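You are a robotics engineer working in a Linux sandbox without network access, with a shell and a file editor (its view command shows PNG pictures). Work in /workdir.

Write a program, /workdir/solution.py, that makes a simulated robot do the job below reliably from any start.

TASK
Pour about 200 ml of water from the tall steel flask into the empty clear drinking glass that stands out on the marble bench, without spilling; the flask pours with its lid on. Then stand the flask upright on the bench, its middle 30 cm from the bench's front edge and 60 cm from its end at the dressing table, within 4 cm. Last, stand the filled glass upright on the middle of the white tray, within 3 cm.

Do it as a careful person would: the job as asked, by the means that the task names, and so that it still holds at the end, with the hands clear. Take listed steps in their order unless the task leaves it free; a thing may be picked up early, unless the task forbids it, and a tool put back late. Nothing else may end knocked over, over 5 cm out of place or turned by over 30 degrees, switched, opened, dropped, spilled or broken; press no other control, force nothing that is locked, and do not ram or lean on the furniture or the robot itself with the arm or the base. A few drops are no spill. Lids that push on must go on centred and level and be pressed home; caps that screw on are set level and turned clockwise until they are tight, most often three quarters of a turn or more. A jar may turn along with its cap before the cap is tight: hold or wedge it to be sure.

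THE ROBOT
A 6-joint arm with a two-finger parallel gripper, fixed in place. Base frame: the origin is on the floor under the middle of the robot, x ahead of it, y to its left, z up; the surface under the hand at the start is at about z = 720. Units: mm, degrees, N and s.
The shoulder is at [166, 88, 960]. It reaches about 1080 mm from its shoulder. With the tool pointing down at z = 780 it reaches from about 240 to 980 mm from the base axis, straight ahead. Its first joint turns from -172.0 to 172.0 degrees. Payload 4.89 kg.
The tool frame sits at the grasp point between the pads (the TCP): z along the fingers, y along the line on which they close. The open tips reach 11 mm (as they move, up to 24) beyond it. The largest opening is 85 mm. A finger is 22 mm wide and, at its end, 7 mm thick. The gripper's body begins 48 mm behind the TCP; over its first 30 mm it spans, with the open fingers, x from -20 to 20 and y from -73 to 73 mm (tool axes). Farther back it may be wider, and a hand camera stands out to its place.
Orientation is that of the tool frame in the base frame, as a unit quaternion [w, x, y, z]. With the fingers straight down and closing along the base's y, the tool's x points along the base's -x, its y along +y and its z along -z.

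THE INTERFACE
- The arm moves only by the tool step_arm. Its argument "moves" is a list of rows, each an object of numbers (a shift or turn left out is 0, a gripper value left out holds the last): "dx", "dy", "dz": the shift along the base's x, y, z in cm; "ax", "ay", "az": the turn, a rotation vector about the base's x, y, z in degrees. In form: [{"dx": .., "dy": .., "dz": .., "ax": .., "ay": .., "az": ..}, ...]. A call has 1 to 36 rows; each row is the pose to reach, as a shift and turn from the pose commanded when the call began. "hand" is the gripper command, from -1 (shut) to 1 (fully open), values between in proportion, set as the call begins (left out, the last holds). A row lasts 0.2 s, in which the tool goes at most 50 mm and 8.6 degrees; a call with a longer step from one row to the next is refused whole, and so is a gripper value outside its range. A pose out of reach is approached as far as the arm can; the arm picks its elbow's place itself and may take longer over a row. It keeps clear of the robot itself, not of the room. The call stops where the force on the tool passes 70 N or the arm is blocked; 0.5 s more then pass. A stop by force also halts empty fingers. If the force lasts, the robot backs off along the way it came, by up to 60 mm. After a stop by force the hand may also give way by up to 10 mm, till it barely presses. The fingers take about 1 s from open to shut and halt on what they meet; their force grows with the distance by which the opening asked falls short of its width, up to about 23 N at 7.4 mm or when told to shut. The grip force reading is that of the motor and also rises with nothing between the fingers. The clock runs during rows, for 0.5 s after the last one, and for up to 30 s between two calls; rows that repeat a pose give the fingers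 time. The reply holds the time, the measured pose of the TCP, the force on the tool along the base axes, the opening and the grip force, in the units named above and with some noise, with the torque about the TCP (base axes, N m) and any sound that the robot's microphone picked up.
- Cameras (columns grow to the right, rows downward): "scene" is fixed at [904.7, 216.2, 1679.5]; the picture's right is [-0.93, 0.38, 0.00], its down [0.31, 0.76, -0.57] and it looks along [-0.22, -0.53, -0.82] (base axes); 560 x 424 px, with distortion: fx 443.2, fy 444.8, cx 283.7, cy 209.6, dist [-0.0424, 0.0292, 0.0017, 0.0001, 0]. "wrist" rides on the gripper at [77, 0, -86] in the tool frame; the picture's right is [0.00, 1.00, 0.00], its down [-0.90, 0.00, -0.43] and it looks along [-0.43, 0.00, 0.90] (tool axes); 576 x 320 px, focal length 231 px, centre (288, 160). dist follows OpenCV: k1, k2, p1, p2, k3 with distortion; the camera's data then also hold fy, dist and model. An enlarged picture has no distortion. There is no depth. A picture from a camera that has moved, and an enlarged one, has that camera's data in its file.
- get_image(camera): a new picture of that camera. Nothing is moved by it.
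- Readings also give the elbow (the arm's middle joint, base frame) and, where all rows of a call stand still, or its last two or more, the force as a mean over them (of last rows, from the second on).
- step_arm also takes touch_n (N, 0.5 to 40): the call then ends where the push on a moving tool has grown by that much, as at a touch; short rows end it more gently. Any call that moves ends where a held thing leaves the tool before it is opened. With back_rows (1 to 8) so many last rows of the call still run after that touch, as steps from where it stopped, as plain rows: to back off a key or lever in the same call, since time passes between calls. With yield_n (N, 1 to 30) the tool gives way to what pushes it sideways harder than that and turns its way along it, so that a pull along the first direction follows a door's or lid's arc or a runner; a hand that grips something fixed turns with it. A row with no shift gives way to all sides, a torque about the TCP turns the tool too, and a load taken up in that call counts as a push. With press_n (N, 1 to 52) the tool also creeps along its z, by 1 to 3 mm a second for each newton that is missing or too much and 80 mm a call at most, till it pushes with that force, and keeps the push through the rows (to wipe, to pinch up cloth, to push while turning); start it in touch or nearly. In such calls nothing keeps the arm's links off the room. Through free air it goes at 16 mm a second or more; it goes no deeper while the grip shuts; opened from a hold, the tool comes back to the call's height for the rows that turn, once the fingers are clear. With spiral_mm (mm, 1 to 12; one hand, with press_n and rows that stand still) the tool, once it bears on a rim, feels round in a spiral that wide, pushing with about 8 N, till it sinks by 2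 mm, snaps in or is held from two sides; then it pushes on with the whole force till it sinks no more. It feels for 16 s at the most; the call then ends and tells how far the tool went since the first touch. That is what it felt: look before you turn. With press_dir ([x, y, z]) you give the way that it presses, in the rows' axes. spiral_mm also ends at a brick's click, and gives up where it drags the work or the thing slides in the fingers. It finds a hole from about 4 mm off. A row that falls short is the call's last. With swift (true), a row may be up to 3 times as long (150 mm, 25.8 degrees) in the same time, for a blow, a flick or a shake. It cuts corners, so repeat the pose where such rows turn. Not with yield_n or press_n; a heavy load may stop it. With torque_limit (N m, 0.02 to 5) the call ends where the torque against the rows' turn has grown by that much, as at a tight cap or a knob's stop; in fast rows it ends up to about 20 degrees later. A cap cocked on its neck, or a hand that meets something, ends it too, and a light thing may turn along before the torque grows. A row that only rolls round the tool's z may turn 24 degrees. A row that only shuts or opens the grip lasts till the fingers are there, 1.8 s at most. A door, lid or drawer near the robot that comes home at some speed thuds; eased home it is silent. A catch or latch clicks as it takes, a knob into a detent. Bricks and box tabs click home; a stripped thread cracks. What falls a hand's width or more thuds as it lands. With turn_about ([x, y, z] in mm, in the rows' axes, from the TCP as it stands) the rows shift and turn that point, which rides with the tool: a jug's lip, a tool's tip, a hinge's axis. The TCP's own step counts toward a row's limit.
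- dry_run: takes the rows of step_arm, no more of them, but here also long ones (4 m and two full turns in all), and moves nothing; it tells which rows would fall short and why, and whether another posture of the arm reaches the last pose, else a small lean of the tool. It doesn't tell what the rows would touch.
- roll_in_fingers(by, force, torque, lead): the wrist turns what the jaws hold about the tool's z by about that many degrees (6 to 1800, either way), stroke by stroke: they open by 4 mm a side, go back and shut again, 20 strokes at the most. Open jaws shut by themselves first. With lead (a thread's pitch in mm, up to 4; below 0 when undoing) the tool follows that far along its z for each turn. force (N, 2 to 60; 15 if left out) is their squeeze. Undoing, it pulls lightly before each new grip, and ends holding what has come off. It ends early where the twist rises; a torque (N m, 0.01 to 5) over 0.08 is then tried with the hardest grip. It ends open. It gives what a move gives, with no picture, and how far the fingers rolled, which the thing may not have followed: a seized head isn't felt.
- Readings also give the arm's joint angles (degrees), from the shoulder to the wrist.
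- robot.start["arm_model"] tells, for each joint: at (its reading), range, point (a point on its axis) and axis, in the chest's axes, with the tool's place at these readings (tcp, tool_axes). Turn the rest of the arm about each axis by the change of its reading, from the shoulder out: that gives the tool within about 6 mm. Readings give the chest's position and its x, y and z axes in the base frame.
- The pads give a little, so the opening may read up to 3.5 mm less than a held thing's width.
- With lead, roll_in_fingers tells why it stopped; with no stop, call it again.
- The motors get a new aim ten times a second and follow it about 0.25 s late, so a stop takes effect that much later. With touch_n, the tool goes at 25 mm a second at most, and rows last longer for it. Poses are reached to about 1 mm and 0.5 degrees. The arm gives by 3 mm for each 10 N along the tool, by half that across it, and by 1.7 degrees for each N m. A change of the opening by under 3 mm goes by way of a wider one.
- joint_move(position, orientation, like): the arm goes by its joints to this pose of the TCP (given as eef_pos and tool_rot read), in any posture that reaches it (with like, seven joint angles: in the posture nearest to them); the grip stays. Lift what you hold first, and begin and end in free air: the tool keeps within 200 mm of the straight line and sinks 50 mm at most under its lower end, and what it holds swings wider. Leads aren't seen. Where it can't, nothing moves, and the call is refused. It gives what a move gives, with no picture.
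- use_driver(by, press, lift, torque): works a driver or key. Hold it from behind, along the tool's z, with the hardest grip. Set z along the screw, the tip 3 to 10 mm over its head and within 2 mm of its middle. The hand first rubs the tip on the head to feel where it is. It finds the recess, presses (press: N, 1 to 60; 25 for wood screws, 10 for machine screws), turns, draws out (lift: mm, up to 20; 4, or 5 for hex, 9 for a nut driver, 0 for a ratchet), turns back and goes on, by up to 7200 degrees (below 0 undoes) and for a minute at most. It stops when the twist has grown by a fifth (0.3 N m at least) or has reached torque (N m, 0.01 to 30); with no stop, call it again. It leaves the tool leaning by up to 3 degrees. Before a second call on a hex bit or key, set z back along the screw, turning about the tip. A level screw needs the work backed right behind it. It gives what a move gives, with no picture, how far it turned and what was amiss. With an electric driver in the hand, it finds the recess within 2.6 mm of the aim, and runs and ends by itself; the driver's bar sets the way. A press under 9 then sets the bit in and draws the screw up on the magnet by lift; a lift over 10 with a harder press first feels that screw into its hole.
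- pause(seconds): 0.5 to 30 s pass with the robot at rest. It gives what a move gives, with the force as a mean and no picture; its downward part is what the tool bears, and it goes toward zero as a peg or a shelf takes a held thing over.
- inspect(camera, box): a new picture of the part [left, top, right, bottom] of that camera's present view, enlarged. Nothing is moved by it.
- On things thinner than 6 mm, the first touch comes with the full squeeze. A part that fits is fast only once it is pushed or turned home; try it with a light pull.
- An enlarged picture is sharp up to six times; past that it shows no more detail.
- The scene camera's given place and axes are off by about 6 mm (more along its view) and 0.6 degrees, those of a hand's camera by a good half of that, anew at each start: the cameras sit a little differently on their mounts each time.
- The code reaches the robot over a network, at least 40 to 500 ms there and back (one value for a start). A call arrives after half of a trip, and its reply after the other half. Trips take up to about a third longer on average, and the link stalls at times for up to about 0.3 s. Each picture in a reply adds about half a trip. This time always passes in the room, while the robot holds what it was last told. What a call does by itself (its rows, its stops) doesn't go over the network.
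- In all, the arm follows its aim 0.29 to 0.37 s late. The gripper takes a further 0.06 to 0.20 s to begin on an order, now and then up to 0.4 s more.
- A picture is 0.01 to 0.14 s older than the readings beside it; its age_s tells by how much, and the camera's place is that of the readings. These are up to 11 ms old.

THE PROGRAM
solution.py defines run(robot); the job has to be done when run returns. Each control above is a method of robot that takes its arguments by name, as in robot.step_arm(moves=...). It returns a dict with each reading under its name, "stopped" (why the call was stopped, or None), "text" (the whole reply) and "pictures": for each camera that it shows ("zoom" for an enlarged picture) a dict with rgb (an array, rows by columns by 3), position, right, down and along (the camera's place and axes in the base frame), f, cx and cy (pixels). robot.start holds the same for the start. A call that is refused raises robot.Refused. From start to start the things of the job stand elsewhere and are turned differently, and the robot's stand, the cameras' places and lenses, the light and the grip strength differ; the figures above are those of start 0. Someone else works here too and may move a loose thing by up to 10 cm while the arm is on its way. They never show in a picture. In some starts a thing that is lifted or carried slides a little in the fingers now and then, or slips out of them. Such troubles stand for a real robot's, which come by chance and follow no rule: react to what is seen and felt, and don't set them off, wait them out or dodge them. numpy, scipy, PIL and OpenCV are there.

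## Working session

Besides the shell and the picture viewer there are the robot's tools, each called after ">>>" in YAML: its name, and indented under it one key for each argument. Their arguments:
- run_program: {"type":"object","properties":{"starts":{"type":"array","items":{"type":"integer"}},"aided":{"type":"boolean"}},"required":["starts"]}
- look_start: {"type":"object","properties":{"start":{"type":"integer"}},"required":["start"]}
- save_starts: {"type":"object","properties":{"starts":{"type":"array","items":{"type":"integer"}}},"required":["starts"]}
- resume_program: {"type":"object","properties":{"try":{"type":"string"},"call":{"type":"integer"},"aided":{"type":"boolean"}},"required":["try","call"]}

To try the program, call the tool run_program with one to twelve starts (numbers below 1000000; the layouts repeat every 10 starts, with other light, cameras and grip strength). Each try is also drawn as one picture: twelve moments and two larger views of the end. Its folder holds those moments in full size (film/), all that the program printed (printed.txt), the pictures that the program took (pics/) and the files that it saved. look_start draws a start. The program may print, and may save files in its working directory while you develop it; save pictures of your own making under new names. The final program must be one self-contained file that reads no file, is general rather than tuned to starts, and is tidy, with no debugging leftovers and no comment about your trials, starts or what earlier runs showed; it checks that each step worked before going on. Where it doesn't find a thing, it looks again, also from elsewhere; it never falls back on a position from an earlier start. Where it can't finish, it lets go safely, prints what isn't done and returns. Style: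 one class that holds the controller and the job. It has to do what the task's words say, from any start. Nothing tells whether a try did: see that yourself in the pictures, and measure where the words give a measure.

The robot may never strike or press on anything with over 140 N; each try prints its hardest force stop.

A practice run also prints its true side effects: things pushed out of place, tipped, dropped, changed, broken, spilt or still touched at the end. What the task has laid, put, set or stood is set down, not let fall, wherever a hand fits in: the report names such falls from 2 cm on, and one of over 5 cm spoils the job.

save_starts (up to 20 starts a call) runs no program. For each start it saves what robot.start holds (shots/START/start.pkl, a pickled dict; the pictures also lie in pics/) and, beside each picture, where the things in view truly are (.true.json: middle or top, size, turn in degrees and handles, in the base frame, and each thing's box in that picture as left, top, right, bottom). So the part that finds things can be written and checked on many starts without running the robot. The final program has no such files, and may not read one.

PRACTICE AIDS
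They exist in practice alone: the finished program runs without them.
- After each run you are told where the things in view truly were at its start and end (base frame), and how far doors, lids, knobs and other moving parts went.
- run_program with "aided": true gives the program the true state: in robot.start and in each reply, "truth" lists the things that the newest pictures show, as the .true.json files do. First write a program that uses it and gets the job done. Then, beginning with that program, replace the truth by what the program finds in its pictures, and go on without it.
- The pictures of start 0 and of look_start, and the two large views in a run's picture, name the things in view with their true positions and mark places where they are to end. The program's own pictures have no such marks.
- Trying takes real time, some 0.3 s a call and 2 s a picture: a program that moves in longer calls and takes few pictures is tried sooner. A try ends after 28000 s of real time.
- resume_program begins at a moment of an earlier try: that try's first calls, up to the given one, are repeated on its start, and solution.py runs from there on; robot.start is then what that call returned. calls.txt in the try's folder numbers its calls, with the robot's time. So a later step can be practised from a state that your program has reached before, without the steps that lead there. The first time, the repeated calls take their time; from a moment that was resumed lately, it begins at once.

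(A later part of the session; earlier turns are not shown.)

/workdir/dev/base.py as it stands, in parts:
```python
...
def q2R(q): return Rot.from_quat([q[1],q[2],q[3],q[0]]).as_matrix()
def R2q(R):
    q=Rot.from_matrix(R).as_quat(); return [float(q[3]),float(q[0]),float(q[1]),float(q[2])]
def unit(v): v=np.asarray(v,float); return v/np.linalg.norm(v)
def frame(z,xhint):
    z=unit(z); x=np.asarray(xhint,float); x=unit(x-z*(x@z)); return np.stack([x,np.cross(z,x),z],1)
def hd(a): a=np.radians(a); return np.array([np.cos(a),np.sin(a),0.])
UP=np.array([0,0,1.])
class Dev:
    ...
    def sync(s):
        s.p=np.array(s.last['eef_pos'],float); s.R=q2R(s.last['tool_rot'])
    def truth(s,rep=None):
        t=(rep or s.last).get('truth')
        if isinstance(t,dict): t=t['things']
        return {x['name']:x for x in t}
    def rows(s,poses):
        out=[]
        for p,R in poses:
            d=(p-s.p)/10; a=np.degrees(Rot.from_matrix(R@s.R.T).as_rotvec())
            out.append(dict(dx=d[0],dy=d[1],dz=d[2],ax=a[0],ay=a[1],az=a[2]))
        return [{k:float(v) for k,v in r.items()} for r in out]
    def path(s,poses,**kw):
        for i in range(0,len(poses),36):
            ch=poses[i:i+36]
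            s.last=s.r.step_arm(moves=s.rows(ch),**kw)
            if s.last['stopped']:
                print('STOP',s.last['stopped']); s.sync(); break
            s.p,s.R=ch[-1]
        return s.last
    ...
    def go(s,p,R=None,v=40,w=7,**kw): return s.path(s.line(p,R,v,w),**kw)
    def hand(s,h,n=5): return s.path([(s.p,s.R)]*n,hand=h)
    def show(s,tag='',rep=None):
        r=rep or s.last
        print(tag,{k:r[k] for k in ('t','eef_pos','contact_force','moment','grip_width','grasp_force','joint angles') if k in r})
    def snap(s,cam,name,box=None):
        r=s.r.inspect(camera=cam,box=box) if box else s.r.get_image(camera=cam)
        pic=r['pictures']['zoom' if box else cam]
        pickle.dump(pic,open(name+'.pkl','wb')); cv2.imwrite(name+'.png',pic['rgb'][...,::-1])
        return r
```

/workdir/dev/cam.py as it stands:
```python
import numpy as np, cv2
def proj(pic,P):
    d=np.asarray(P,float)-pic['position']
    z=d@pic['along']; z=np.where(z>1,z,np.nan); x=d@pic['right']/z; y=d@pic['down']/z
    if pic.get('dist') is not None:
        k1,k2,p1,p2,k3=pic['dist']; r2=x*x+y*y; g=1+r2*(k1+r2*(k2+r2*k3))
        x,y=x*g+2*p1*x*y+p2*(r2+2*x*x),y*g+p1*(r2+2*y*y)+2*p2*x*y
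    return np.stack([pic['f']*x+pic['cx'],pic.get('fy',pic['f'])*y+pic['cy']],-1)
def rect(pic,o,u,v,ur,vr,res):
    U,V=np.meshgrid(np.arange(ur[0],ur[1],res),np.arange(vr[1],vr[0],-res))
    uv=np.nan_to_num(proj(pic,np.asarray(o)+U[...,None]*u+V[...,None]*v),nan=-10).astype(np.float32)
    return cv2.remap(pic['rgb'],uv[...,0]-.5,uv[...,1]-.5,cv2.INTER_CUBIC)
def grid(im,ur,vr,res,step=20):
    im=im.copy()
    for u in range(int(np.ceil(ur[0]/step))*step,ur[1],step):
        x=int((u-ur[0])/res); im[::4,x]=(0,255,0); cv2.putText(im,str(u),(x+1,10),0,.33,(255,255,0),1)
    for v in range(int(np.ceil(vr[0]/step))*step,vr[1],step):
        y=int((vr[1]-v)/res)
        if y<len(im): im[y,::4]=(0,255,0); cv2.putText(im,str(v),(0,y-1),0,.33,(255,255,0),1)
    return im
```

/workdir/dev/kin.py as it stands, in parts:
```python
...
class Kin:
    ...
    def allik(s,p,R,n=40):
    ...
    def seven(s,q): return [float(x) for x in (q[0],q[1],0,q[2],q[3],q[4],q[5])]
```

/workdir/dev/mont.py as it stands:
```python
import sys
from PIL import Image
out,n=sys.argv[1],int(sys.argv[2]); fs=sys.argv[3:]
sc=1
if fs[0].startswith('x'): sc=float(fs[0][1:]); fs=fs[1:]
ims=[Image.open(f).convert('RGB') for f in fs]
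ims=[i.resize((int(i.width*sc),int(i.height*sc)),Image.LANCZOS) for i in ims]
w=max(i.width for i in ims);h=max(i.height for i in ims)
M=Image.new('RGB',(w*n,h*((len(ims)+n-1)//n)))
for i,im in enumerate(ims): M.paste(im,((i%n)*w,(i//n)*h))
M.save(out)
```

```bash
cd /workdir; cut -c1-260 runs/006_start2/printed.txt | grep -v -e chest -e elbow -e "joints allow" | head -70
```

```text
[array([-8.34498213e+01, -8.12831368e+00,  1.25586490e+02,  2.74483200e+01,
       -5.05619062e+01, -4.35233203e-03])]
t: 3.8
eef_pos: [399.9, -438.9, 1099.6]
tool_rot: [0.266, 0.656, -0.264, 0.655]
contact_force: [0.1, 0.1, -0.3]
moment: [-0.05, -0.01, -0.01]
grip_width: 85.0
grasp_force: 0.0
joint angles: [-83.5, -8.1, 0.0, 125.6, 27.4, -50.5, -0.2]
   flask [533.0, -567.0, 866.0] 136.0 0 [720.0, 1012.0] [544.0, -578.0, 1012.0]
at {'t': 7.5, 'eef_pos': [474.3, -509.9, 932.7], 'contact_force': [-0.2, 0.0, -0.3], 'moment': [0.02, -0.03, 0.0], 'grip_width': 55.4, 'grasp_force': 0.0, 'joint angles': [-73.7, 23.1, 0.0, 121.2, 54.3, -60.3, 0.4]}
t: 10.6
eef_pos: [474.0, -509.7, 932.7]
tool_rot: [0.263, 0.655, -0.265, 0.656]
contact_force: [0.9, 1.4, 0.9]
mean force: [0.53, 0.67, -0.02]
moment: [0.01, 0.11, 0.11]
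grip_width: 26.3
grasp_force: 44.8
joint angles: [-73.7, 23.1, 0.0, 121.2, 54.4, -60.2, 0.3]
up5 {'t': 13.3, 'eef_pos': [474.8, -510.4, 935.3], 'contact_force': [1.9, -1.2, -12.1], 'moment': [0.29, 0.34, -0.02], 'grip_width': 26.3, 'grasp_force': 44.5, 'joint angles': [-73.6, 22.5, 0.0, 120.7, 52.2, -60.4, -0.2]}
   flask [533.0, -567.0, 867.0] 136.0 1 [719.0, 1015.0] [546.0, -579.0, 1013.0]
up10 {'t': 16.2, 'eef_pos': [474.5, -509.7, 944.1], 'contact_force': [1.5, -0.3, 2.2], 'moment': [-0.04, 0.0, -0.04], 'grip_width': 27.5, 'grasp_force': 43.0, 'joint angles': [-73.6, 21.7, 0.0, 120.9, 52.9, -60.4, 0.3]}
   flask [525.0, -558.0, 866.0] 136.0 0 [720.0, 1013.0] [536.0, -568.0, 1012.0]
up20 {'t': 19.3, 'eef_pos': [474.9, -510.5, 950.4], 'contact_force': [1.6, -1.1, -12.4], 'moment': [0.31, 0.27, 0.0], 'grip_width': 27.1, 'grasp_force': 43.5, 'joint angles': [-73.6, 20.7, 0.0, 120.1, 50.0, -60.3, -0.1]}
   flask [523.0, -556.0, 869.0] 136.0 3 [719.0, 1019.0] [538.0, -572.0, 1014.0]
up30 {'t': 22.4, 'eef_pos': [475.5, -509.5, 961.3], 'contact_force': [1.1, -0.5, -10.6], 'moment': [0.25, 0.3, -0.02], 'grip_width': 26.4, 'grasp_force': 43.9, 'joint angles': [-73.5, 19.3, 0.0, 119.8, 48.4, -60.5, -0.1]}
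   flask [518.0, -550.0, 874.0] 136.0 8 [716.0, 1031.0] [542.0, -575.0, 1016.0]
down {'t': 25.3, 'eef_pos': [473.1, -511.1, 944.3], 'contact_force': [-5.6, 7.6, 23.8], 'moment': [0.05, -0.06, 0.15], 'grip_width': 28.3, 'grasp_force': 41.5, 'joint angles': [-73.9, 22.2, 0.0, 121.1, 54.5, -59.8, 0.6]}
   flask [524.0, -558.0, 866.0] 137.0 0 [720.0, 1012.0] [535.0, -569.0, 1012.0]
   flask [524.0, -558.0, 866.0] 137.0 0 [720.0, 1012.0] [535.0, -569.0, 1012.0]
at {'t': 33.2, 'eef_pos': [476.6, -513.4, 983.1], 'contact_force': [-0.2, -1.0, 0.0], 'moment': [-0.01, 0.01, -0.03], 'grip_width': 55.6, 'grasp_force': 0.1, 'joint angles': [-73.8, 17.6, 0.0, 118.4, 45.9, -59.3, 0.2]}
t: 36.3
eef_pos: [476.0, -513.5, 983.1]
tool_rot: [0.26, 0.657, -0.262, 0.657]
contact_force: [-2.5, -2.3, 0.6]
mean force: [-1.5, -1.12, 0.0]
moment: [-0.04, -0.02, -0.05]
grip_width: 26.7
grasp_force: 45.2
joint angles: [-73.9, 17.5, 0.0, 118.4, 45.9, -59.4, 0.1]
up5 {'t': 39.0, 'eef_pos': [477.2, -513.4, 984.4], 'contact_force': [0.0, -1.2, -13.4], 'moment': [0.25, 0.4, -0.03], 'grip_width': 26.7, 'grasp_force': 44.8, 'joint angles': [-73.8, 17.2, 0.0, 117.9, 44.1, -59.5, -0.4]}
   flask [524.0, -558.0, 867.0] 137.0 1 [720.0, 1014.0] [537.0, -569.0, 1013.0]
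up10 {'t': 41.7, 'eef_pos': [477.1, -514.0, 989.9], 'contact_force': [0.9, -1.8, -14.5], 'moment': [0.41, 0.44, 0.0], 'grip_width': 26.7, 'grasp_force': 44.9, 'joint angles': [-73.8, 16.6, 0.0, 117.4, 42.7, -59.3, -0.5]}
   flask [520.0, -553.0, 870.0] 137.0 4 [718.0, 1022.0] [538.0, -570.0, 1015.0]
up20 {'t': 44.8, 'eef_pos': [477.2, -513.4, 1000.6], 'contact_force': [-0.1, 0.6, -14.3], 'moment': [0.42, 0.42, 0.01], 'grip_width': 26.7, 'grasp_force': 44.8, 'joint angles': [-73.8, 15.5, 0.0, 116.9, 41.0, -59.3, -0.4]}
   flask [508.0, -541.0, 876.0] 137.0 11 [715.0, 1038.0] [539.0, -571.0, 1016.0]
up30 {'t': 48.0, 'eef_pos': [477.4, -512.5, 1011.1], 'contact_force': [-0.4, -0.7, -16.9], 'moment': [0.38, 0.41, -0.04], 'grip_width': 26.7, 'grasp_force': 44.7, 'joint angles': [-73.8, 14.5, 0.0, 116.9, 41.2, -59.4, -0.1]}
   flask [500.0, -533.0, 886.0] 137.0 16 [720.0, 1051.0] [540.0, -571.0, 1022.0]
down {'t': 50.8, 'eef_pos': [476.1, -514.4, 1002.6], 'contact_force': [-4.3, 7.4, 38.1], 'moment': [0.15, -0.59, 0.09], 'grip_width': 26.7, 'grasp_force': 44.5, 'joint angles': [-74.0, 16.6, 0.0, 118.6, 48.6, -58.9, 2.0]}
   flask [500.0, -535.0, 879.0] 137.0 16 [713.0, 1044.0] [539.0, -573.0, 1015.0]
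   flask [467.0, -507.0, 866.0] 139.0 0 [720.0, 1012.0] [479.0, -517.0, 1012.0]
at {'t': 58.2, 'eef_pos': [419.4, -465.3, 885.0], 'contact_force': [0.0, -0.3, -1.0], 'moment': [-0.02, 0.02, -0.02], 'grip_width': 55.9, 'grasp_force': 0.0, 'joint angles': [-82.2, 24.5, 0.0, 132.9, 67.4, -49.1, 0.1]}
t: 61.2
eef_pos: [419.1, -465.2, 885.2]
tool_rot: [0.246, 0.663, -0.248, 0.663]
contact_force: [0.4, 0.6, 0.6]
mean force: [0.26, 0.46, 0.49]
moment: [-0.04, 0.26, 0.13]
grip_width: 27.2
grasp_force: 44.7
joint angles: [-82.4, 24.5, 0.0, 132.8, 67.3, -48.5, 0.1]
up5 {'t': 64.0, 'eef_pos': [419.6, -465.6, 886.7], 'contact_force': [1.8, -1.3, -11.8], 'moment': [0.24, 0.3, -0.05], 'grip_width': 27.2, 'grasp_force': 45.2, 'joint angles': [-82.3, 23.8, 0.0, 132.5, 65.3, -48.7, -0.5]}
   flask [468.0, -508.0, 867.0] 139.0 1 [720.0, 1014.0] [481.0, -519.0, 1013.0]
up10 {'t': 66.7, 'eef_pos': [418.6, -464.9, 892.2], 'contact_force': [1.5, -0.2, -14.5], 'moment': [0.44, 0.37, 0.05], 'grip_width': 27.2, 'grasp_force': 45.0, 'joint angles': [-82.5, 22.7, 0.0, 132.4, 63.7, -48.4, -0.6]}
   flask [466.0, -506.0, 870.0] 139.0 4 [718.0, 1022.0] [485.0, -523.0, 1015.0]
up20 {'t': 69.9, 'eef_pos': [419.5, -464.8, 905.6], 'contact_force': [0.3, -1.1, -13.7], 'moment': [0.22, 0.48, -0.04], 'grip_width': 27.2, 'grasp_force': 44.9, 'joint angles': [-82.3, 20.7, 0.0, 132.3, 62.4, -48.6, -0.4]}
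   flask [464.0, -504.0, 877.0] 139.0 12 [715.0, 1039.0] [500.0, -534.0, 1016.0]
up30 {'t': 73.3, 'eef_pos': [418.9, -464.3, 915.5], 'contact_force': [1.7, -0.3, -14.1], 'moment': [0.38, 0.36, -0.01], 'grip_width': 27.2, 'grasp_force': 44.5, 'joint angles': [-82.5, 19.2, 0.0, 132.3, 61.2, -48.2, 0.0]}
```

View /workdir/runs/006_start2/film.png

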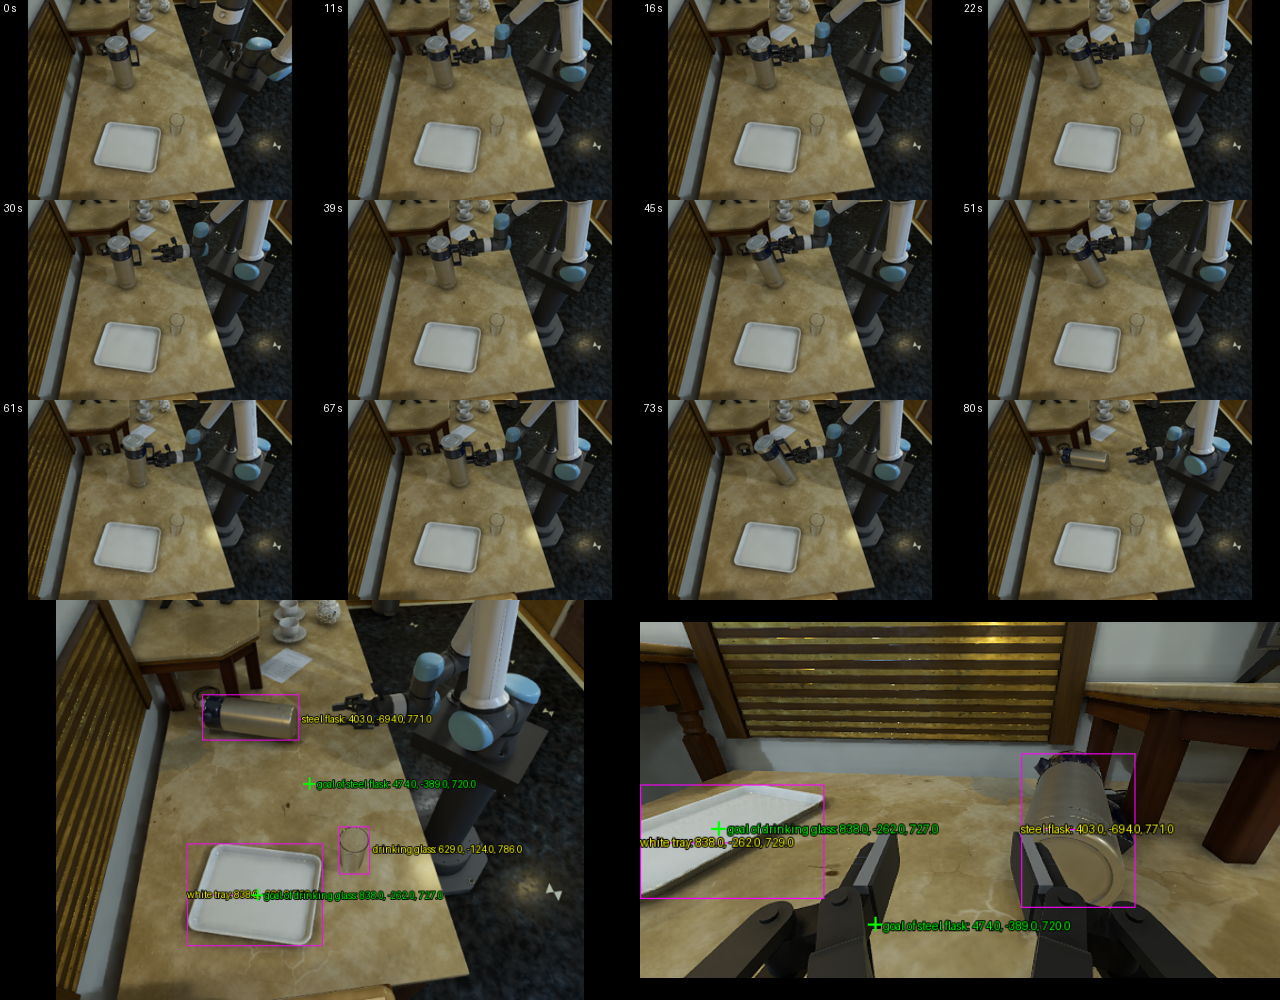

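```bash
cd /workdir; cat > solution.py <<'EOF'
import sys; sys.path.insert(0,'/workdir/dev')
from base import *
from kin import *
from cam import *
def run(robot):
    d=Dev(robot); K=Kin(robot.start); sc=robot.start['pictures']['scene']
    p=np.array([720,-100,1200.]); v=unit(p-sc['position'])
    z=unit(np.cross(np.cross(v,-UP),v)); R=frame(z,v)
    if R[0,0]>0: pass
    print(robot.dry_run(moves=d.rows([(p,R)]))['text'])
    d.go(p,R); d.show()
    c=proj(sc,p-R[:,2]*35); box=[int(c[0]-80),int(c[1]-60),int(c[0]+80),int(c[1]+60)]
    ims=[]
    for h in (1,0.3,-0.4,-1):
        d.hand(h,6); d.show(); r=d.snap('scene',f'g{h}',box); pic=r['pictures']['zoom']
        ur=(-85,85); vr=(-100,35)
        im=rect(pic,p,R[:,1],R[:,2],ur,vr,.25); ims.append(grid((255*(im/255.)**.55).astype(np.uint8),ur,vr,.25,10))
    cv2.imwrite('all.png',np.vstack([np.hstack(ims[:2]),np.hstack(ims[2:])])[...,::-1])
    open('/workdir/dev/t.txt','w').write('ok')
EOF
```

```text
(no output)
```

>>> run_program:
  starts: [2]
  aided: true

```text
start 2: the program ran to its end; ended at 13 s after 10 calls; force stops 0; side effects: none; picture: runs/007_start2/film.png
truly, at the start (base frame, mm): steel flask middle [533.0, -567.0, 866.0], turned 136.0 degrees; drinking glass middle [629.0, -124.0, 786.0], turned -145.0 degrees; marble bench top [534.0, -456.0, 720.0], turned -135.0 degrees; white tray middle [838.0, -262.0, 729.0], turned 31.0 degrees
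truly, at the end (base frame, mm): steel flask middle [533.0, -567.0, 866.0], turned 136.0 degrees; drinking glass middle [629.0, -124.0, 786.0], turned -145.0 degrees; marble bench top [534.0, -456.0, 720.0], turned -135.0 degrees; white tray middle [838.0, -262.0, 729.0], turned 31.0 degrees
every row is in reach
 {'t': 2.5, 'eef_pos': [719.4, -99.2, 1199.2], 'contact_force': [0.1, 0.0, -0.3], 'moment': [-0.03, 0.0, 0.0], 'grip_width': 85.0, 'grasp_force': 0.0, 'joint angles': [-35.5, 6.4, 0.0, 92.8, 122.2, 45.9, -58.5]}
 {'t': 4.4, 'eef_pos': [719.3, -99.3, 1199.3], 'contact_force': [-0.6, -0.6, 0.8], 'moment': [-0.01, -0.02, 0.01], 'grip_width': 85.0, 'grasp_force': 0.1, 'joint angles': [-35.6, 6.3, 0.0, 92.9, 122.5, 45.8, -58.4]}
 {'t': 7.2, 'eef_pos': [719.3, -99.3, 1199.3], 'contact_force': [-0.9, 0.2, -0.7], 'moment': [0.02, -0.01, -0.02], 'grip_width': 55.3, 'grasp_force': 0.0, 'joint angles': [-35.6, 6.3, 0.0, 92.9, 122.5, 45.8, -58.4]}
 {'t': 9.8, 'eef_pos': [719.3, -99.3, 1199.3], 'contact_force': [-0.7, 0.2, 0.4], 'moment': [0.0, -0.01, 0.02], 'grip_width': 25.0, 'grasp_force': 0.0, 'joint angles': [-35.6, 6.3, 0.0, 92.9, 122.5, 45.8, -58.4]}
 {'t': 12.5, 'eef_pos': [719.3, -99.3, 1199.3], 'contact_force': [0.1, -0.4, 0.6], 'moment': [0.01, 0.02, 0.01], 'grip_width': 0.1, 'grasp_force': 33.5, 'joint angles': [-35.6, 6.3, 0.0, 92.9, 122.5, 45.8, -58.4]}
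```

View /workdir/runs/007_start2/all.png

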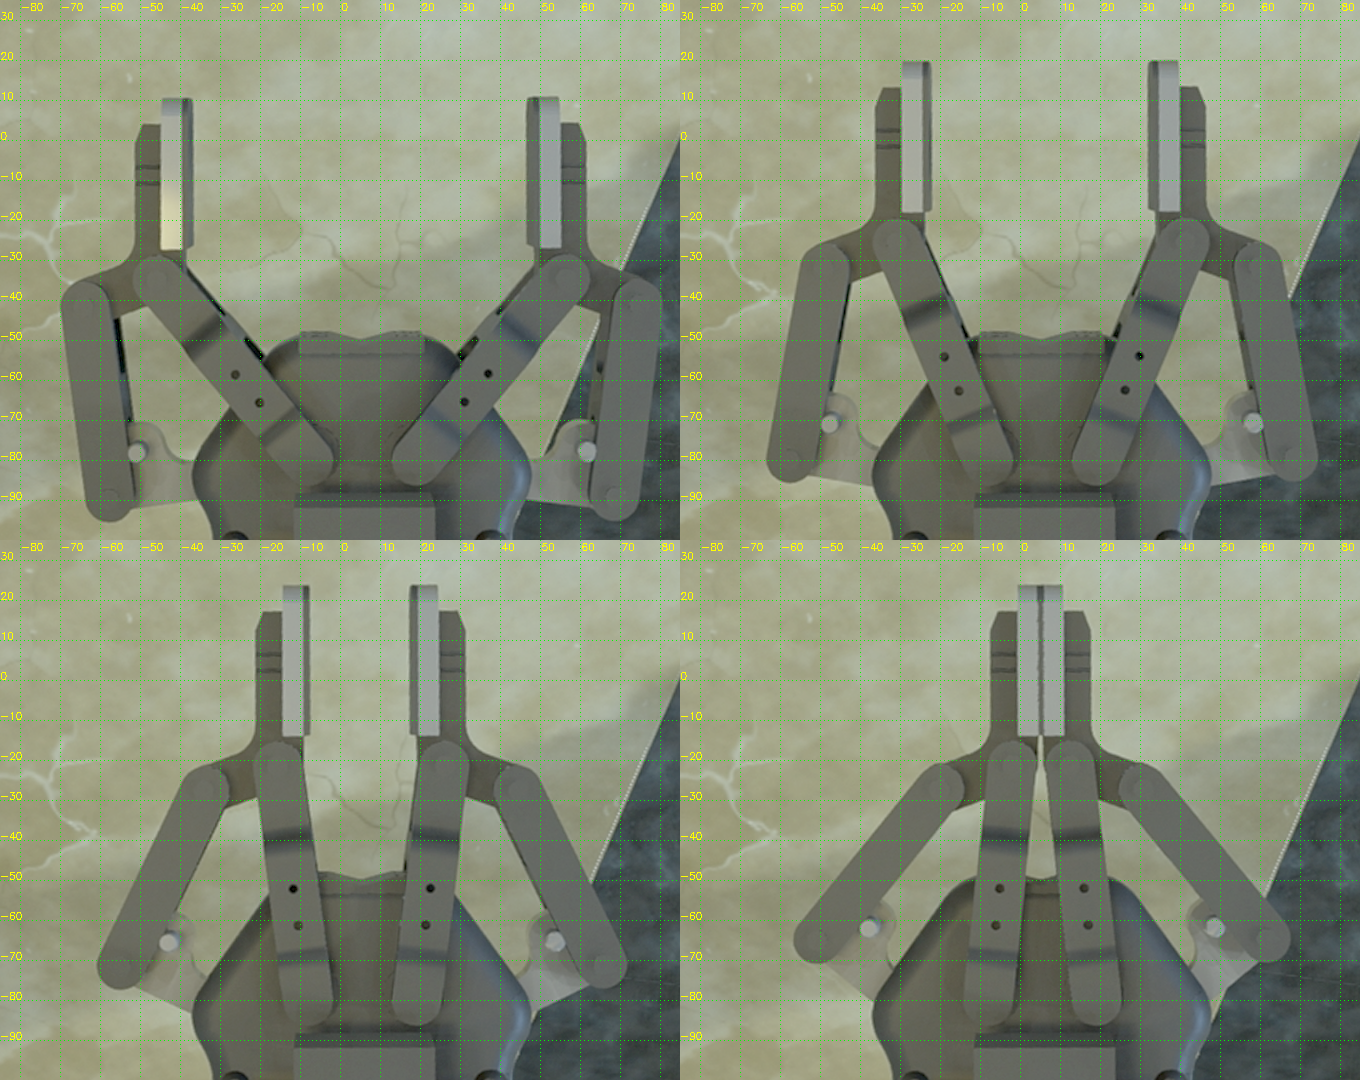

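```bash
cd /workdir; cat dev/t.txt
```

```text
ok
```

```bash
cd /workdir; cat >> dev/base.py <<'EOF'
def next_exp():
    n=int(open('/workdir/dev/n.txt').read()); open('/workdir/dev/n.txt','w').write(str(n+1)); return n
def flask(d,tag=''):
    r=d.r.get_image(camera='scene'); T=d.truth(r); f=T.get('steel flask')
    if f is None: print('   no flask'); return T
    lid=T.get('flask lid',{}).get('centre'); print('   flask',tag,f['centre'],f['yaw'],'tilt',f['tilt'],'handle',f['handles'],'lid',lid); return T
def axis_of(T):
    f=T['steel flask']; u=hd(f['yaw']); c=np.array(f['centre'])-u*15.3; c[2]=720; return c,u
def brief(tag,r):
    F=r.get('mean force',r['contact_force'])
    print(tag,'p',r['eef_pos'],'F',F,'M',r['moment'],'w',r['grip_width'],'g',r['grasp_force'],r.get('stopped') or '')
EOF
echo 0 > dev/n.txt
cat > solution.py <<'EOF'
import sys; sys.path.insert(0,'/workdir/dev')
from base import *
from kin import *
from cam import *
np.set_printoptions(precision=1,suppress=True)
def zoom(d,name,p,half=60):
    c=proj(d.r.start['pictures']['scene'],p); d.snap('scene',name,[int(c[0]-half),int(c[1]-half*.75),int(c[0]+half),int(c[1]+half*.75)])
def run(robot):
    d=Dev(robot); T=d.truth(); K=Kin(robot.start); c,u=axis_of(T); n=next_exp()
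    if n<2:
        R=frame(-u,UP); p=c+u*[80,74][n]+UP*213; pre=0.3; grip=-1
    else:
        z=np.cross(UP,u); z*=np.sign(z@c); R=frame(z,u); p=c+u*79+UP*214+z*[8,0][n-2]; pre=0.3; grip=1
    pp=p-R[:,2]*100; qs=K.allik(pp+UP*170,R); print(n,qs)
    q=min(qs,key=lambda q:q[3])
    r=robot.joint_move(position=list(pp+UP*170),orientation=R2q(R),like=K.seven(q)); d.last=r; d.sync()
    d.go(pp,R,hand=pre); d.go(p,v=10); brief('at',d.last); flask(d)
    d.hand(grip,8); brief('grip',d.last); d.snap('wrist','g'); zoom(d,'zg',p)
    for dz in (3,6,10,15,20,30):
        d.go(p+UP*dz,v=2); brief(f'up{dz}',robot.pause(seconds=1)); flask(d)
    d.snap('wrist','l'); zoom(d,'zl',p)
EOF
```

```text
(no output)
```

>>> run_program:
  starts: [2,12,4,14]
  aided: true

```text
start 2: the program crashed; ended at 0 s after 1 calls; force stops 0; side effects: none; picture: runs/008_start2/film.png
truly, at the start (base frame, mm): steel flask middle [533.0, -567.0, 866.0], turned 136.0 degrees; drinking glass middle [629.0, -124.0, 786.0], turned -145.0 degrees; marble bench top [534.0, -456.0, 720.0], turned -135.0 degrees; white tray middle [838.0, -262.0, 729.0], turned 31.0 degrees
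truly, at the end (base frame, mm): steel flask middle [533.0, -567.0, 866.0], turned 136.0 degrees; drinking glass middle [629.0, -124.0, 786.0], turned -145.0 degrees; marble bench top [534.0, -456.0, 720.0], turned -135.0 degrees; white tray middle [838.0, -262.0, 729.0], turned 31.0 degrees
3 [array([-33.3,  48.3,  47.3,   5.7, 169.3,  90. ]), array([ -33.3,   57.9,   59.7,  207.6, -169.3,  -90. ])]
Traceback (most recent call last):
  File "solution.py", line 16, in run
    r=robot.joint_move(position=list(pp+UP*170),orientation=R2q(R),like=K.seven(q)); d.last=r; d.sync()
Refused: it found no way there; nothing moved

start 12: the program ran to its end; ended at 30 s after 27 calls; force stops 0; side effects: flask is still touched; picture: runs/008_start12/film.png
truly, at the start (base frame, mm): steel flask middle [533.0, -567.0, 866.0], turned 136.0 degrees; drinking glass middle [629.0, -124.0, 786.0], turned -145.0 degrees; marble bench top [534.0, -456.0, 720.0], turned -135.0 degrees; white tray middle [838.0, -262.0, 729.0], turned 31.0 degrees; flask lid middle [544.0, -578.0, 1012.0], turned 136.0 degrees
truly, at the end (base frame, mm): steel flask middle [532.0, -566.0, 894.0], turned 136.0 degrees; drinking glass middle [629.0, -124.0, 786.0], turned -145.0 degrees; marble bench top [534.0, -456.0, 720.0], turned -135.0 degrees; white tray middle [838.0, -262.0, 729.0], turned 31.0 degrees; flask lid middle [551.0, -584.0, 1038.0], turned 136.0 degrees; mains adapter middle [417.0, -889.0, 734.0], turned -127.0 degrees
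1 [array([-80.4,  -4.4, 121.8,  27.5, -53.6,   0. ])]
at p [491.3, -526.8, 932.7] F [-0.5, 0.1, 0.7] M [-0.01, 0.01, 0.0] w 55.2 g 0.1 
   flask  [533.0, -567.0, 866.0] 136.0 tilt 0 handle [[473.0, -508.0, 933.0]] lid [544.0, -578.0, 1012.0]
grip p [490.1, -525.1, 933.0] F [-3.45, 3.42, 1.55] M [0.03, 0.02, 0.0] w 26.7 g 41.7 
up3 p [491.2, -527.2, 934.1] F [-0.1, 0.5, -9.17] M [0.29, 0.18, 0.07] w 26.7 g 41.4 
   flask  [535.0, -570.0, 867.0] 136.0 tilt 1 handle [[476.0, -512.0, 936.0]] lid [548.0, -582.0, 1013.0]
up6 p [491.2, -526.5, 936.1] F [0.57, -0.73, -15.55] M [0.58, 0.6, 0.01] w 26.7 g 42.0 
   flask  [534.0, -568.0, 868.0] 136.0 tilt 2 handle [[476.0, -511.0, 938.0]] lid [549.0, -583.0, 1014.0]
up10 p [490.5, -526.0, 940.0] F [0.24, 0.24, -17.25] M [0.78, 0.78, -0.01] w 26.7 g 41.8 
   flask  [531.0, -566.0, 871.0] 136.0 tilt 4 handle [[475.0, -511.0, 943.0]] lid [550.0, -584.0, 1015.0]
up15 p [490.3, -525.7, 947.1] F [-0.05, 0.02, -17.68] M [0.83, 0.87, 0.01] w 26.7 g 41.9 
   flask  [532.0, -566.0, 878.0] 136.0 tilt 4 handle [[475.0, -511.0, 951.0]] lid [550.0, -584.0, 1023.0]
up20 p [490.9, -526.4, 952.1] F [-0.04, -0.08, -17.96] M [0.81, 0.86, -0.01] w 26.7 g 41.7 
   flask  [532.0, -566.0, 883.0] 136.0 tilt 5 handle [[476.0, -512.0, 956.0]] lid [551.0, -585.0, 1027.0]
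up30 p [490.8, -525.9, 962.8] F [0.01, -0.32, -17.73] M [0.83, 0.8, 0.02] w 26.7 g 41.5 
   flask  [532.0, -566.0, 894.0] 136.0 tilt 4 handle [[476.0, -511.0, 967.0]] lid [551.0, -584.0, 1038.0]

start 4: the program crashed; ended at 0 s after 0 calls; force stops 0; side effects: none; picture: runs/008_start4/film.png
truly, at the start (base frame, mm): steel flask middle [828.0, -388.0, 866.0], turned -124.0 degrees; drinking glass middle [530.0, -164.0, 786.0], turned 93.0 degrees; marble bench top [700.0, -395.0, 720.0], turned -90.0 degrees; white tray middle [907.0, 67.0, 729.0], turned -10.0 degrees
truly, at the end (base frame, mm): steel flask middle [828.0, -388.0, 866.0], turned -124.0 degrees; drinking glass middle [530.0, -164.0, 786.0], turned 93.0 degrees; marble bench top [700.0, -395.0, 720.0], turned -90.0 degrees; white tray middle [907.0, 67.0, 729.0], turned -10.0 degrees
0 []
Traceback (most recent call last):
  File "solution.py", line 15, in run
    q=min(qs,key=lambda q:q[3])
ValueError: min() iterable argument is empty

start 14: the program ran to its end; ended at 40 s after 27 calls; force stops 0; side effects: flask is still touched; picture: runs/008_start14/film.png
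truly, at the start (base frame, mm): steel flask middle [828.0, -388.0, 866.0], turned -124.0 degrees; drinking glass middle [530.0, -164.0, 786.0], turned 93.0 degrees; marble bench top [700.0, -395.0, 720.0], turned -90.0 degrees; white tray middle [907.0, 67.0, 729.0], turned -10.0 degrees
truly, at the end (base frame, mm): steel flask middle [823.0, -397.0, 889.0], turned -124.0 degrees; drinking glass middle [530.0, -164.0, 786.0], turned 93.0 degrees; marble bench top [700.0, -395.0, 720.0], turned -90.0 degrees; white tray middle [907.0, 67.0, 729.0], turned -10.0 degrees; flask lid middle [839.0, -372.0, 1033.0], turned -124.0 degrees
2 [array([-44. ,  36.1, 103.6, 229.8,  80. , -90. ]), array([-44.1,  19.8,  93.6,  23.4, -79.9,  90. ])]
at p [799.5, -444.4, 933.7] F [0.3, 0.9, 0.5] M [0.0, 0.01, -0.01] w 55.7 g 0.1 
   flask  [828.0, -388.0, 866.0] -124.0 tilt 0 handle [[781.0, -457.0, 933.0]] lid [837.0, -375.0, 1012.0]
grip p [799.7, -444.5, 932.0] F [-0.35, 0.27, -4.37] M [-0.02, 0.01, 0.03] w 74.8 g 0.1 
up3 p [799.7, -445.4, 934.3] F [0.53, 1.36, -14.43] M [-0.53, 0.28, 0.03] w 74.8 g 0.1 
   flask  [827.0, -390.0, 867.0] -124.0 tilt 1 handle [[781.0, -458.0, 936.0]] lid [838.0, -375.0, 1013.0]
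up6 p [799.4, -444.8, 937.1] F [0.06, 0.3, -15.23] M [-0.74, 0.42, 0.03] w 74.8 g 0.0 
   flask  [826.0, -391.0, 869.0] -124.0 tilt 2 handle [[780.0, -458.0, 939.0]] lid [838.0, -373.0, 1014.0]
up10 p [798.7, -445.5, 941.4] F [-0.23, -0.1, -15.68] M [-0.82, 0.45, 0.01] w 75.0 g 0.0 
   flask  [823.0, -396.0, 871.0] -124.0 tilt 4 handle [[778.0, -460.0, 944.0]] lid [837.0, -373.0, 1015.0]
up15 p [800.0, -444.9, 945.4] F [0.01, 0.2, -17.8] M [-1.0, 0.47, -0.02] w 75.0 g 0.0 
   flask  [823.0, -396.0, 874.0] -124.0 tilt 5 handle [[779.0, -460.0, 948.0]] lid [839.0, -372.0, 1018.0]
up20 p [800.0, -444.7, 950.2] F [0.06, -0.11, -17.69] M [-1.0, 0.48, 0.02] w 75.0 g 0.2 
   flask  [823.0, -396.0, 879.0] -124.0 tilt 5 handle [[779.0, -460.0, 953.0]] lid [839.0, -371.0, 1023.0]
up30 p [800.2, -445.6, 960.2] F [0.08, -0.1, -17.78] M [-0.98, 0.48, 0.02] w 75.0 g 0.0 
   flask  [823.0, -397.0, 889.0] -124.0 tilt 6 handle [[780.0, -461.0, 963.0]] lid [839.0, -372.0, 1033.0]
```

```bash
cd /workdir; python3 dev/mont.py pics/a.png 3 runs/008_start12/{zg,zl,l}.png runs/008_start14/{zg,zl,l}.png
```

```text
(no output)
```

View /workdir/pics/a.png

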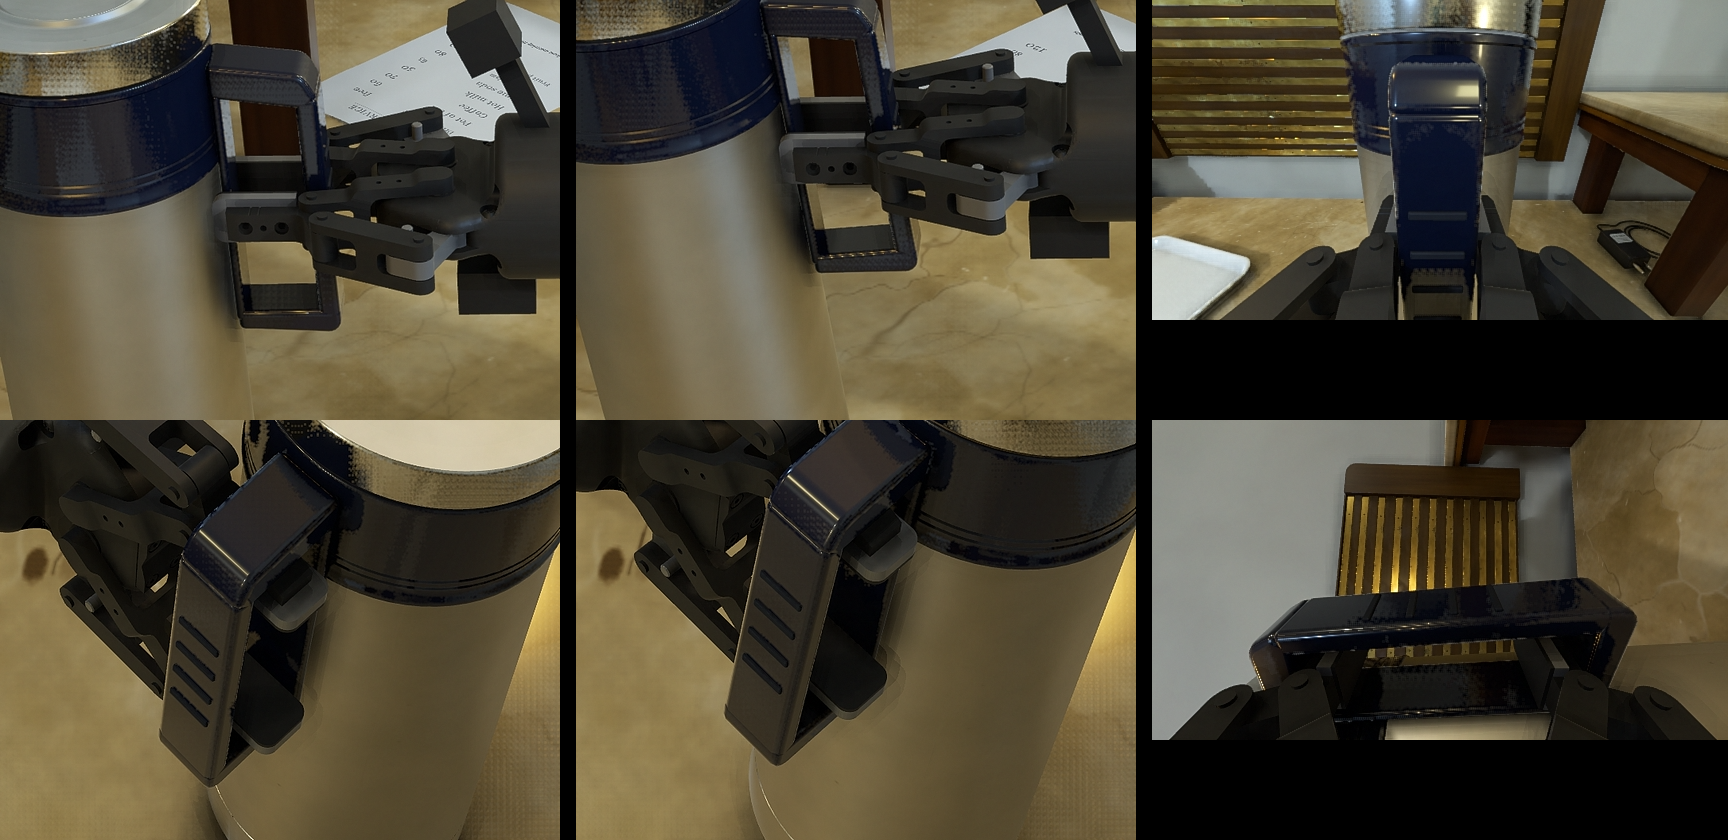

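```bash
cd /workdir; cat >> dev/base.py <<'EOF'
from cam import proj
def zoom(d,name,p,half=60):
    c=proj(d.r.start['pictures']['scene'],p); b=[max(0,int(c[0]-half)),max(0,int(c[1]-half*.75)),min(560,int(c[0]+half)),min(424,int(c[1]+half*.75))]
    return d.snap('scene',name,b)
def flask_pose(T):
    f=T['steel flask']; C=np.array(f['centre']); H=np.array(f['handles'][0])
    if 'flask lid' not in T: return None
    L=np.array(T['flask lid']['centre'])
    M=np.array([[15.3,0,146],[99.5,0,213],[0,0,292.]]); W=np.array([C,H,L])
    R=Rot.align_vectors(W-W.mean(0),M-M.mean(0))[0].as_matrix(); return W.mean(0)-R@M.mean(0),R
def inhand(d,tag,rep=None):
    T=d.truth(d.r.get_image(camera='scene')); r=rep or d.last
    try: o,R=flask_pose(T)
    except Exception: print(tag,'no truth'); return
    p=np.array(r['eef_pos']); Rt=q2R(r['tool_rot']); tip=o+R@[-75,0,291]
    print(tag,'tilt %.1f'%np.degrees(np.arccos(R[2,2])),'tip(tool)',Rt.T@(tip-p),'tcp(flask)',R.T@(p-o),'axis(tool)',np.degrees(Rt.T@R[:,2]),'tip',tip)
def rotv(v,deg): return Rot.from_rotvec(unit(v)*np.radians(deg)).as_matrix()
EOF
cat > solution.py <<'EOF'
import sys; sys.path.insert(0,'/workdir/dev')
from base import *
from kin import *
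np.set_printoptions(precision=1,suppress=True)
def run(robot):
    d=Dev(robot); T=d.truth(); K=Kin(robot.start); c,u=axis_of(T); G=np.array(T['drinking glass']['centre']); G[2]=720
    z=np.cross(UP,u); z*=np.sign(z@c); R=frame(z,u); p=c+u*79+UP*214+z*8
    pp=p-z*100; qs=K.allik(pp+UP*200,R); q=min(qs,key=lambda q:q[3])
    r=robot.joint_move(position=list(pp+UP*200),orientation=R2q(R),like=K.seven(q)); d.last=r; d.sync()
    d.go(pp,R,hand=0.3); d.go(p,v=10); brief('at',robot.pause(seconds=2))
    d.hand(1,8); brief('grip',d.last); inhand(d,'grip')
    d.go(p+UP*20,v=3); d.go(p+UP*160,v=15); brief('up',robot.pause(seconds=2)); inhand(d,'up')
    side=np.sign(np.cross(z,u)[2]); z2=unit(G*[1,1,0]); u2=side*np.cross(UP,z2); R0=frame(z2,u2); ax=np.cross(u2,UP)
    def pose(th,back=12):
        Q=rotv(ax,th); tipz=max(132+22,291*np.cos(np.radians(th-6))+25)
        tip=G+u2*back+UP*tipz
        return tip+Q@(u2*154-UP*77+z2*8),Q@R0
    a=pose(0,100); d.go(np.r_[a[0][:2],d.p[2]],R0,v=25,w=4); d.go(*a,v=20); inhand(d,'beside')
    for t0,t1 in ((0,20),(20,40),(40,55),(55,62)):
        d.path([pose(t,12+88*max(0,1-t/40)) for t in np.arange(t0+1,t1+.1,1)]); r=robot.pause(seconds=2); brief(f'th{t1}',r); inhand(d,'   ',r)
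    w0=r['contact_force'][2]; print(r['text'])
    th=62
    while th<95:
        th+=1; d.path([pose(th-.5),pose(th)]); r=robot.pause(seconds=2); brief(f'th{th} t={r["t"]} ml={(r["contact_force"][2]-w0)*102:.0f}',r)
        if th%3==0: inhand(d,'   ',r)
        ml=(r['contact_force'][2]-w0)*102
        if ml>30: zoom(d,f'p{th}',G+UP*130,70)
        if ml>160: break
    for k in range(4): r=robot.pause(seconds=2); brief(f'wait t={r["t"]} ml={(r["contact_force"][2]-w0)*102:.0f}',r)
    d.path([pose(t) for t in np.arange(th-2,61,-2)]+[pose(62)])
    for k in range(3): r=robot.pause(seconds=4); brief(f'back ml={(r["contact_force"][2]-w0)*102:.0f}',r)
    d.path([pose(t,12+88*max(0,1-t/40)) for t in np.arange(60,-1,-2)]); brief('upright',robot.pause(seconds=2)); inhand(d,'upright'); print(d.truth(zoom(d,'end',G+UP*70,40))['drinking glass'])
EOF
```

```text
(no output)
```

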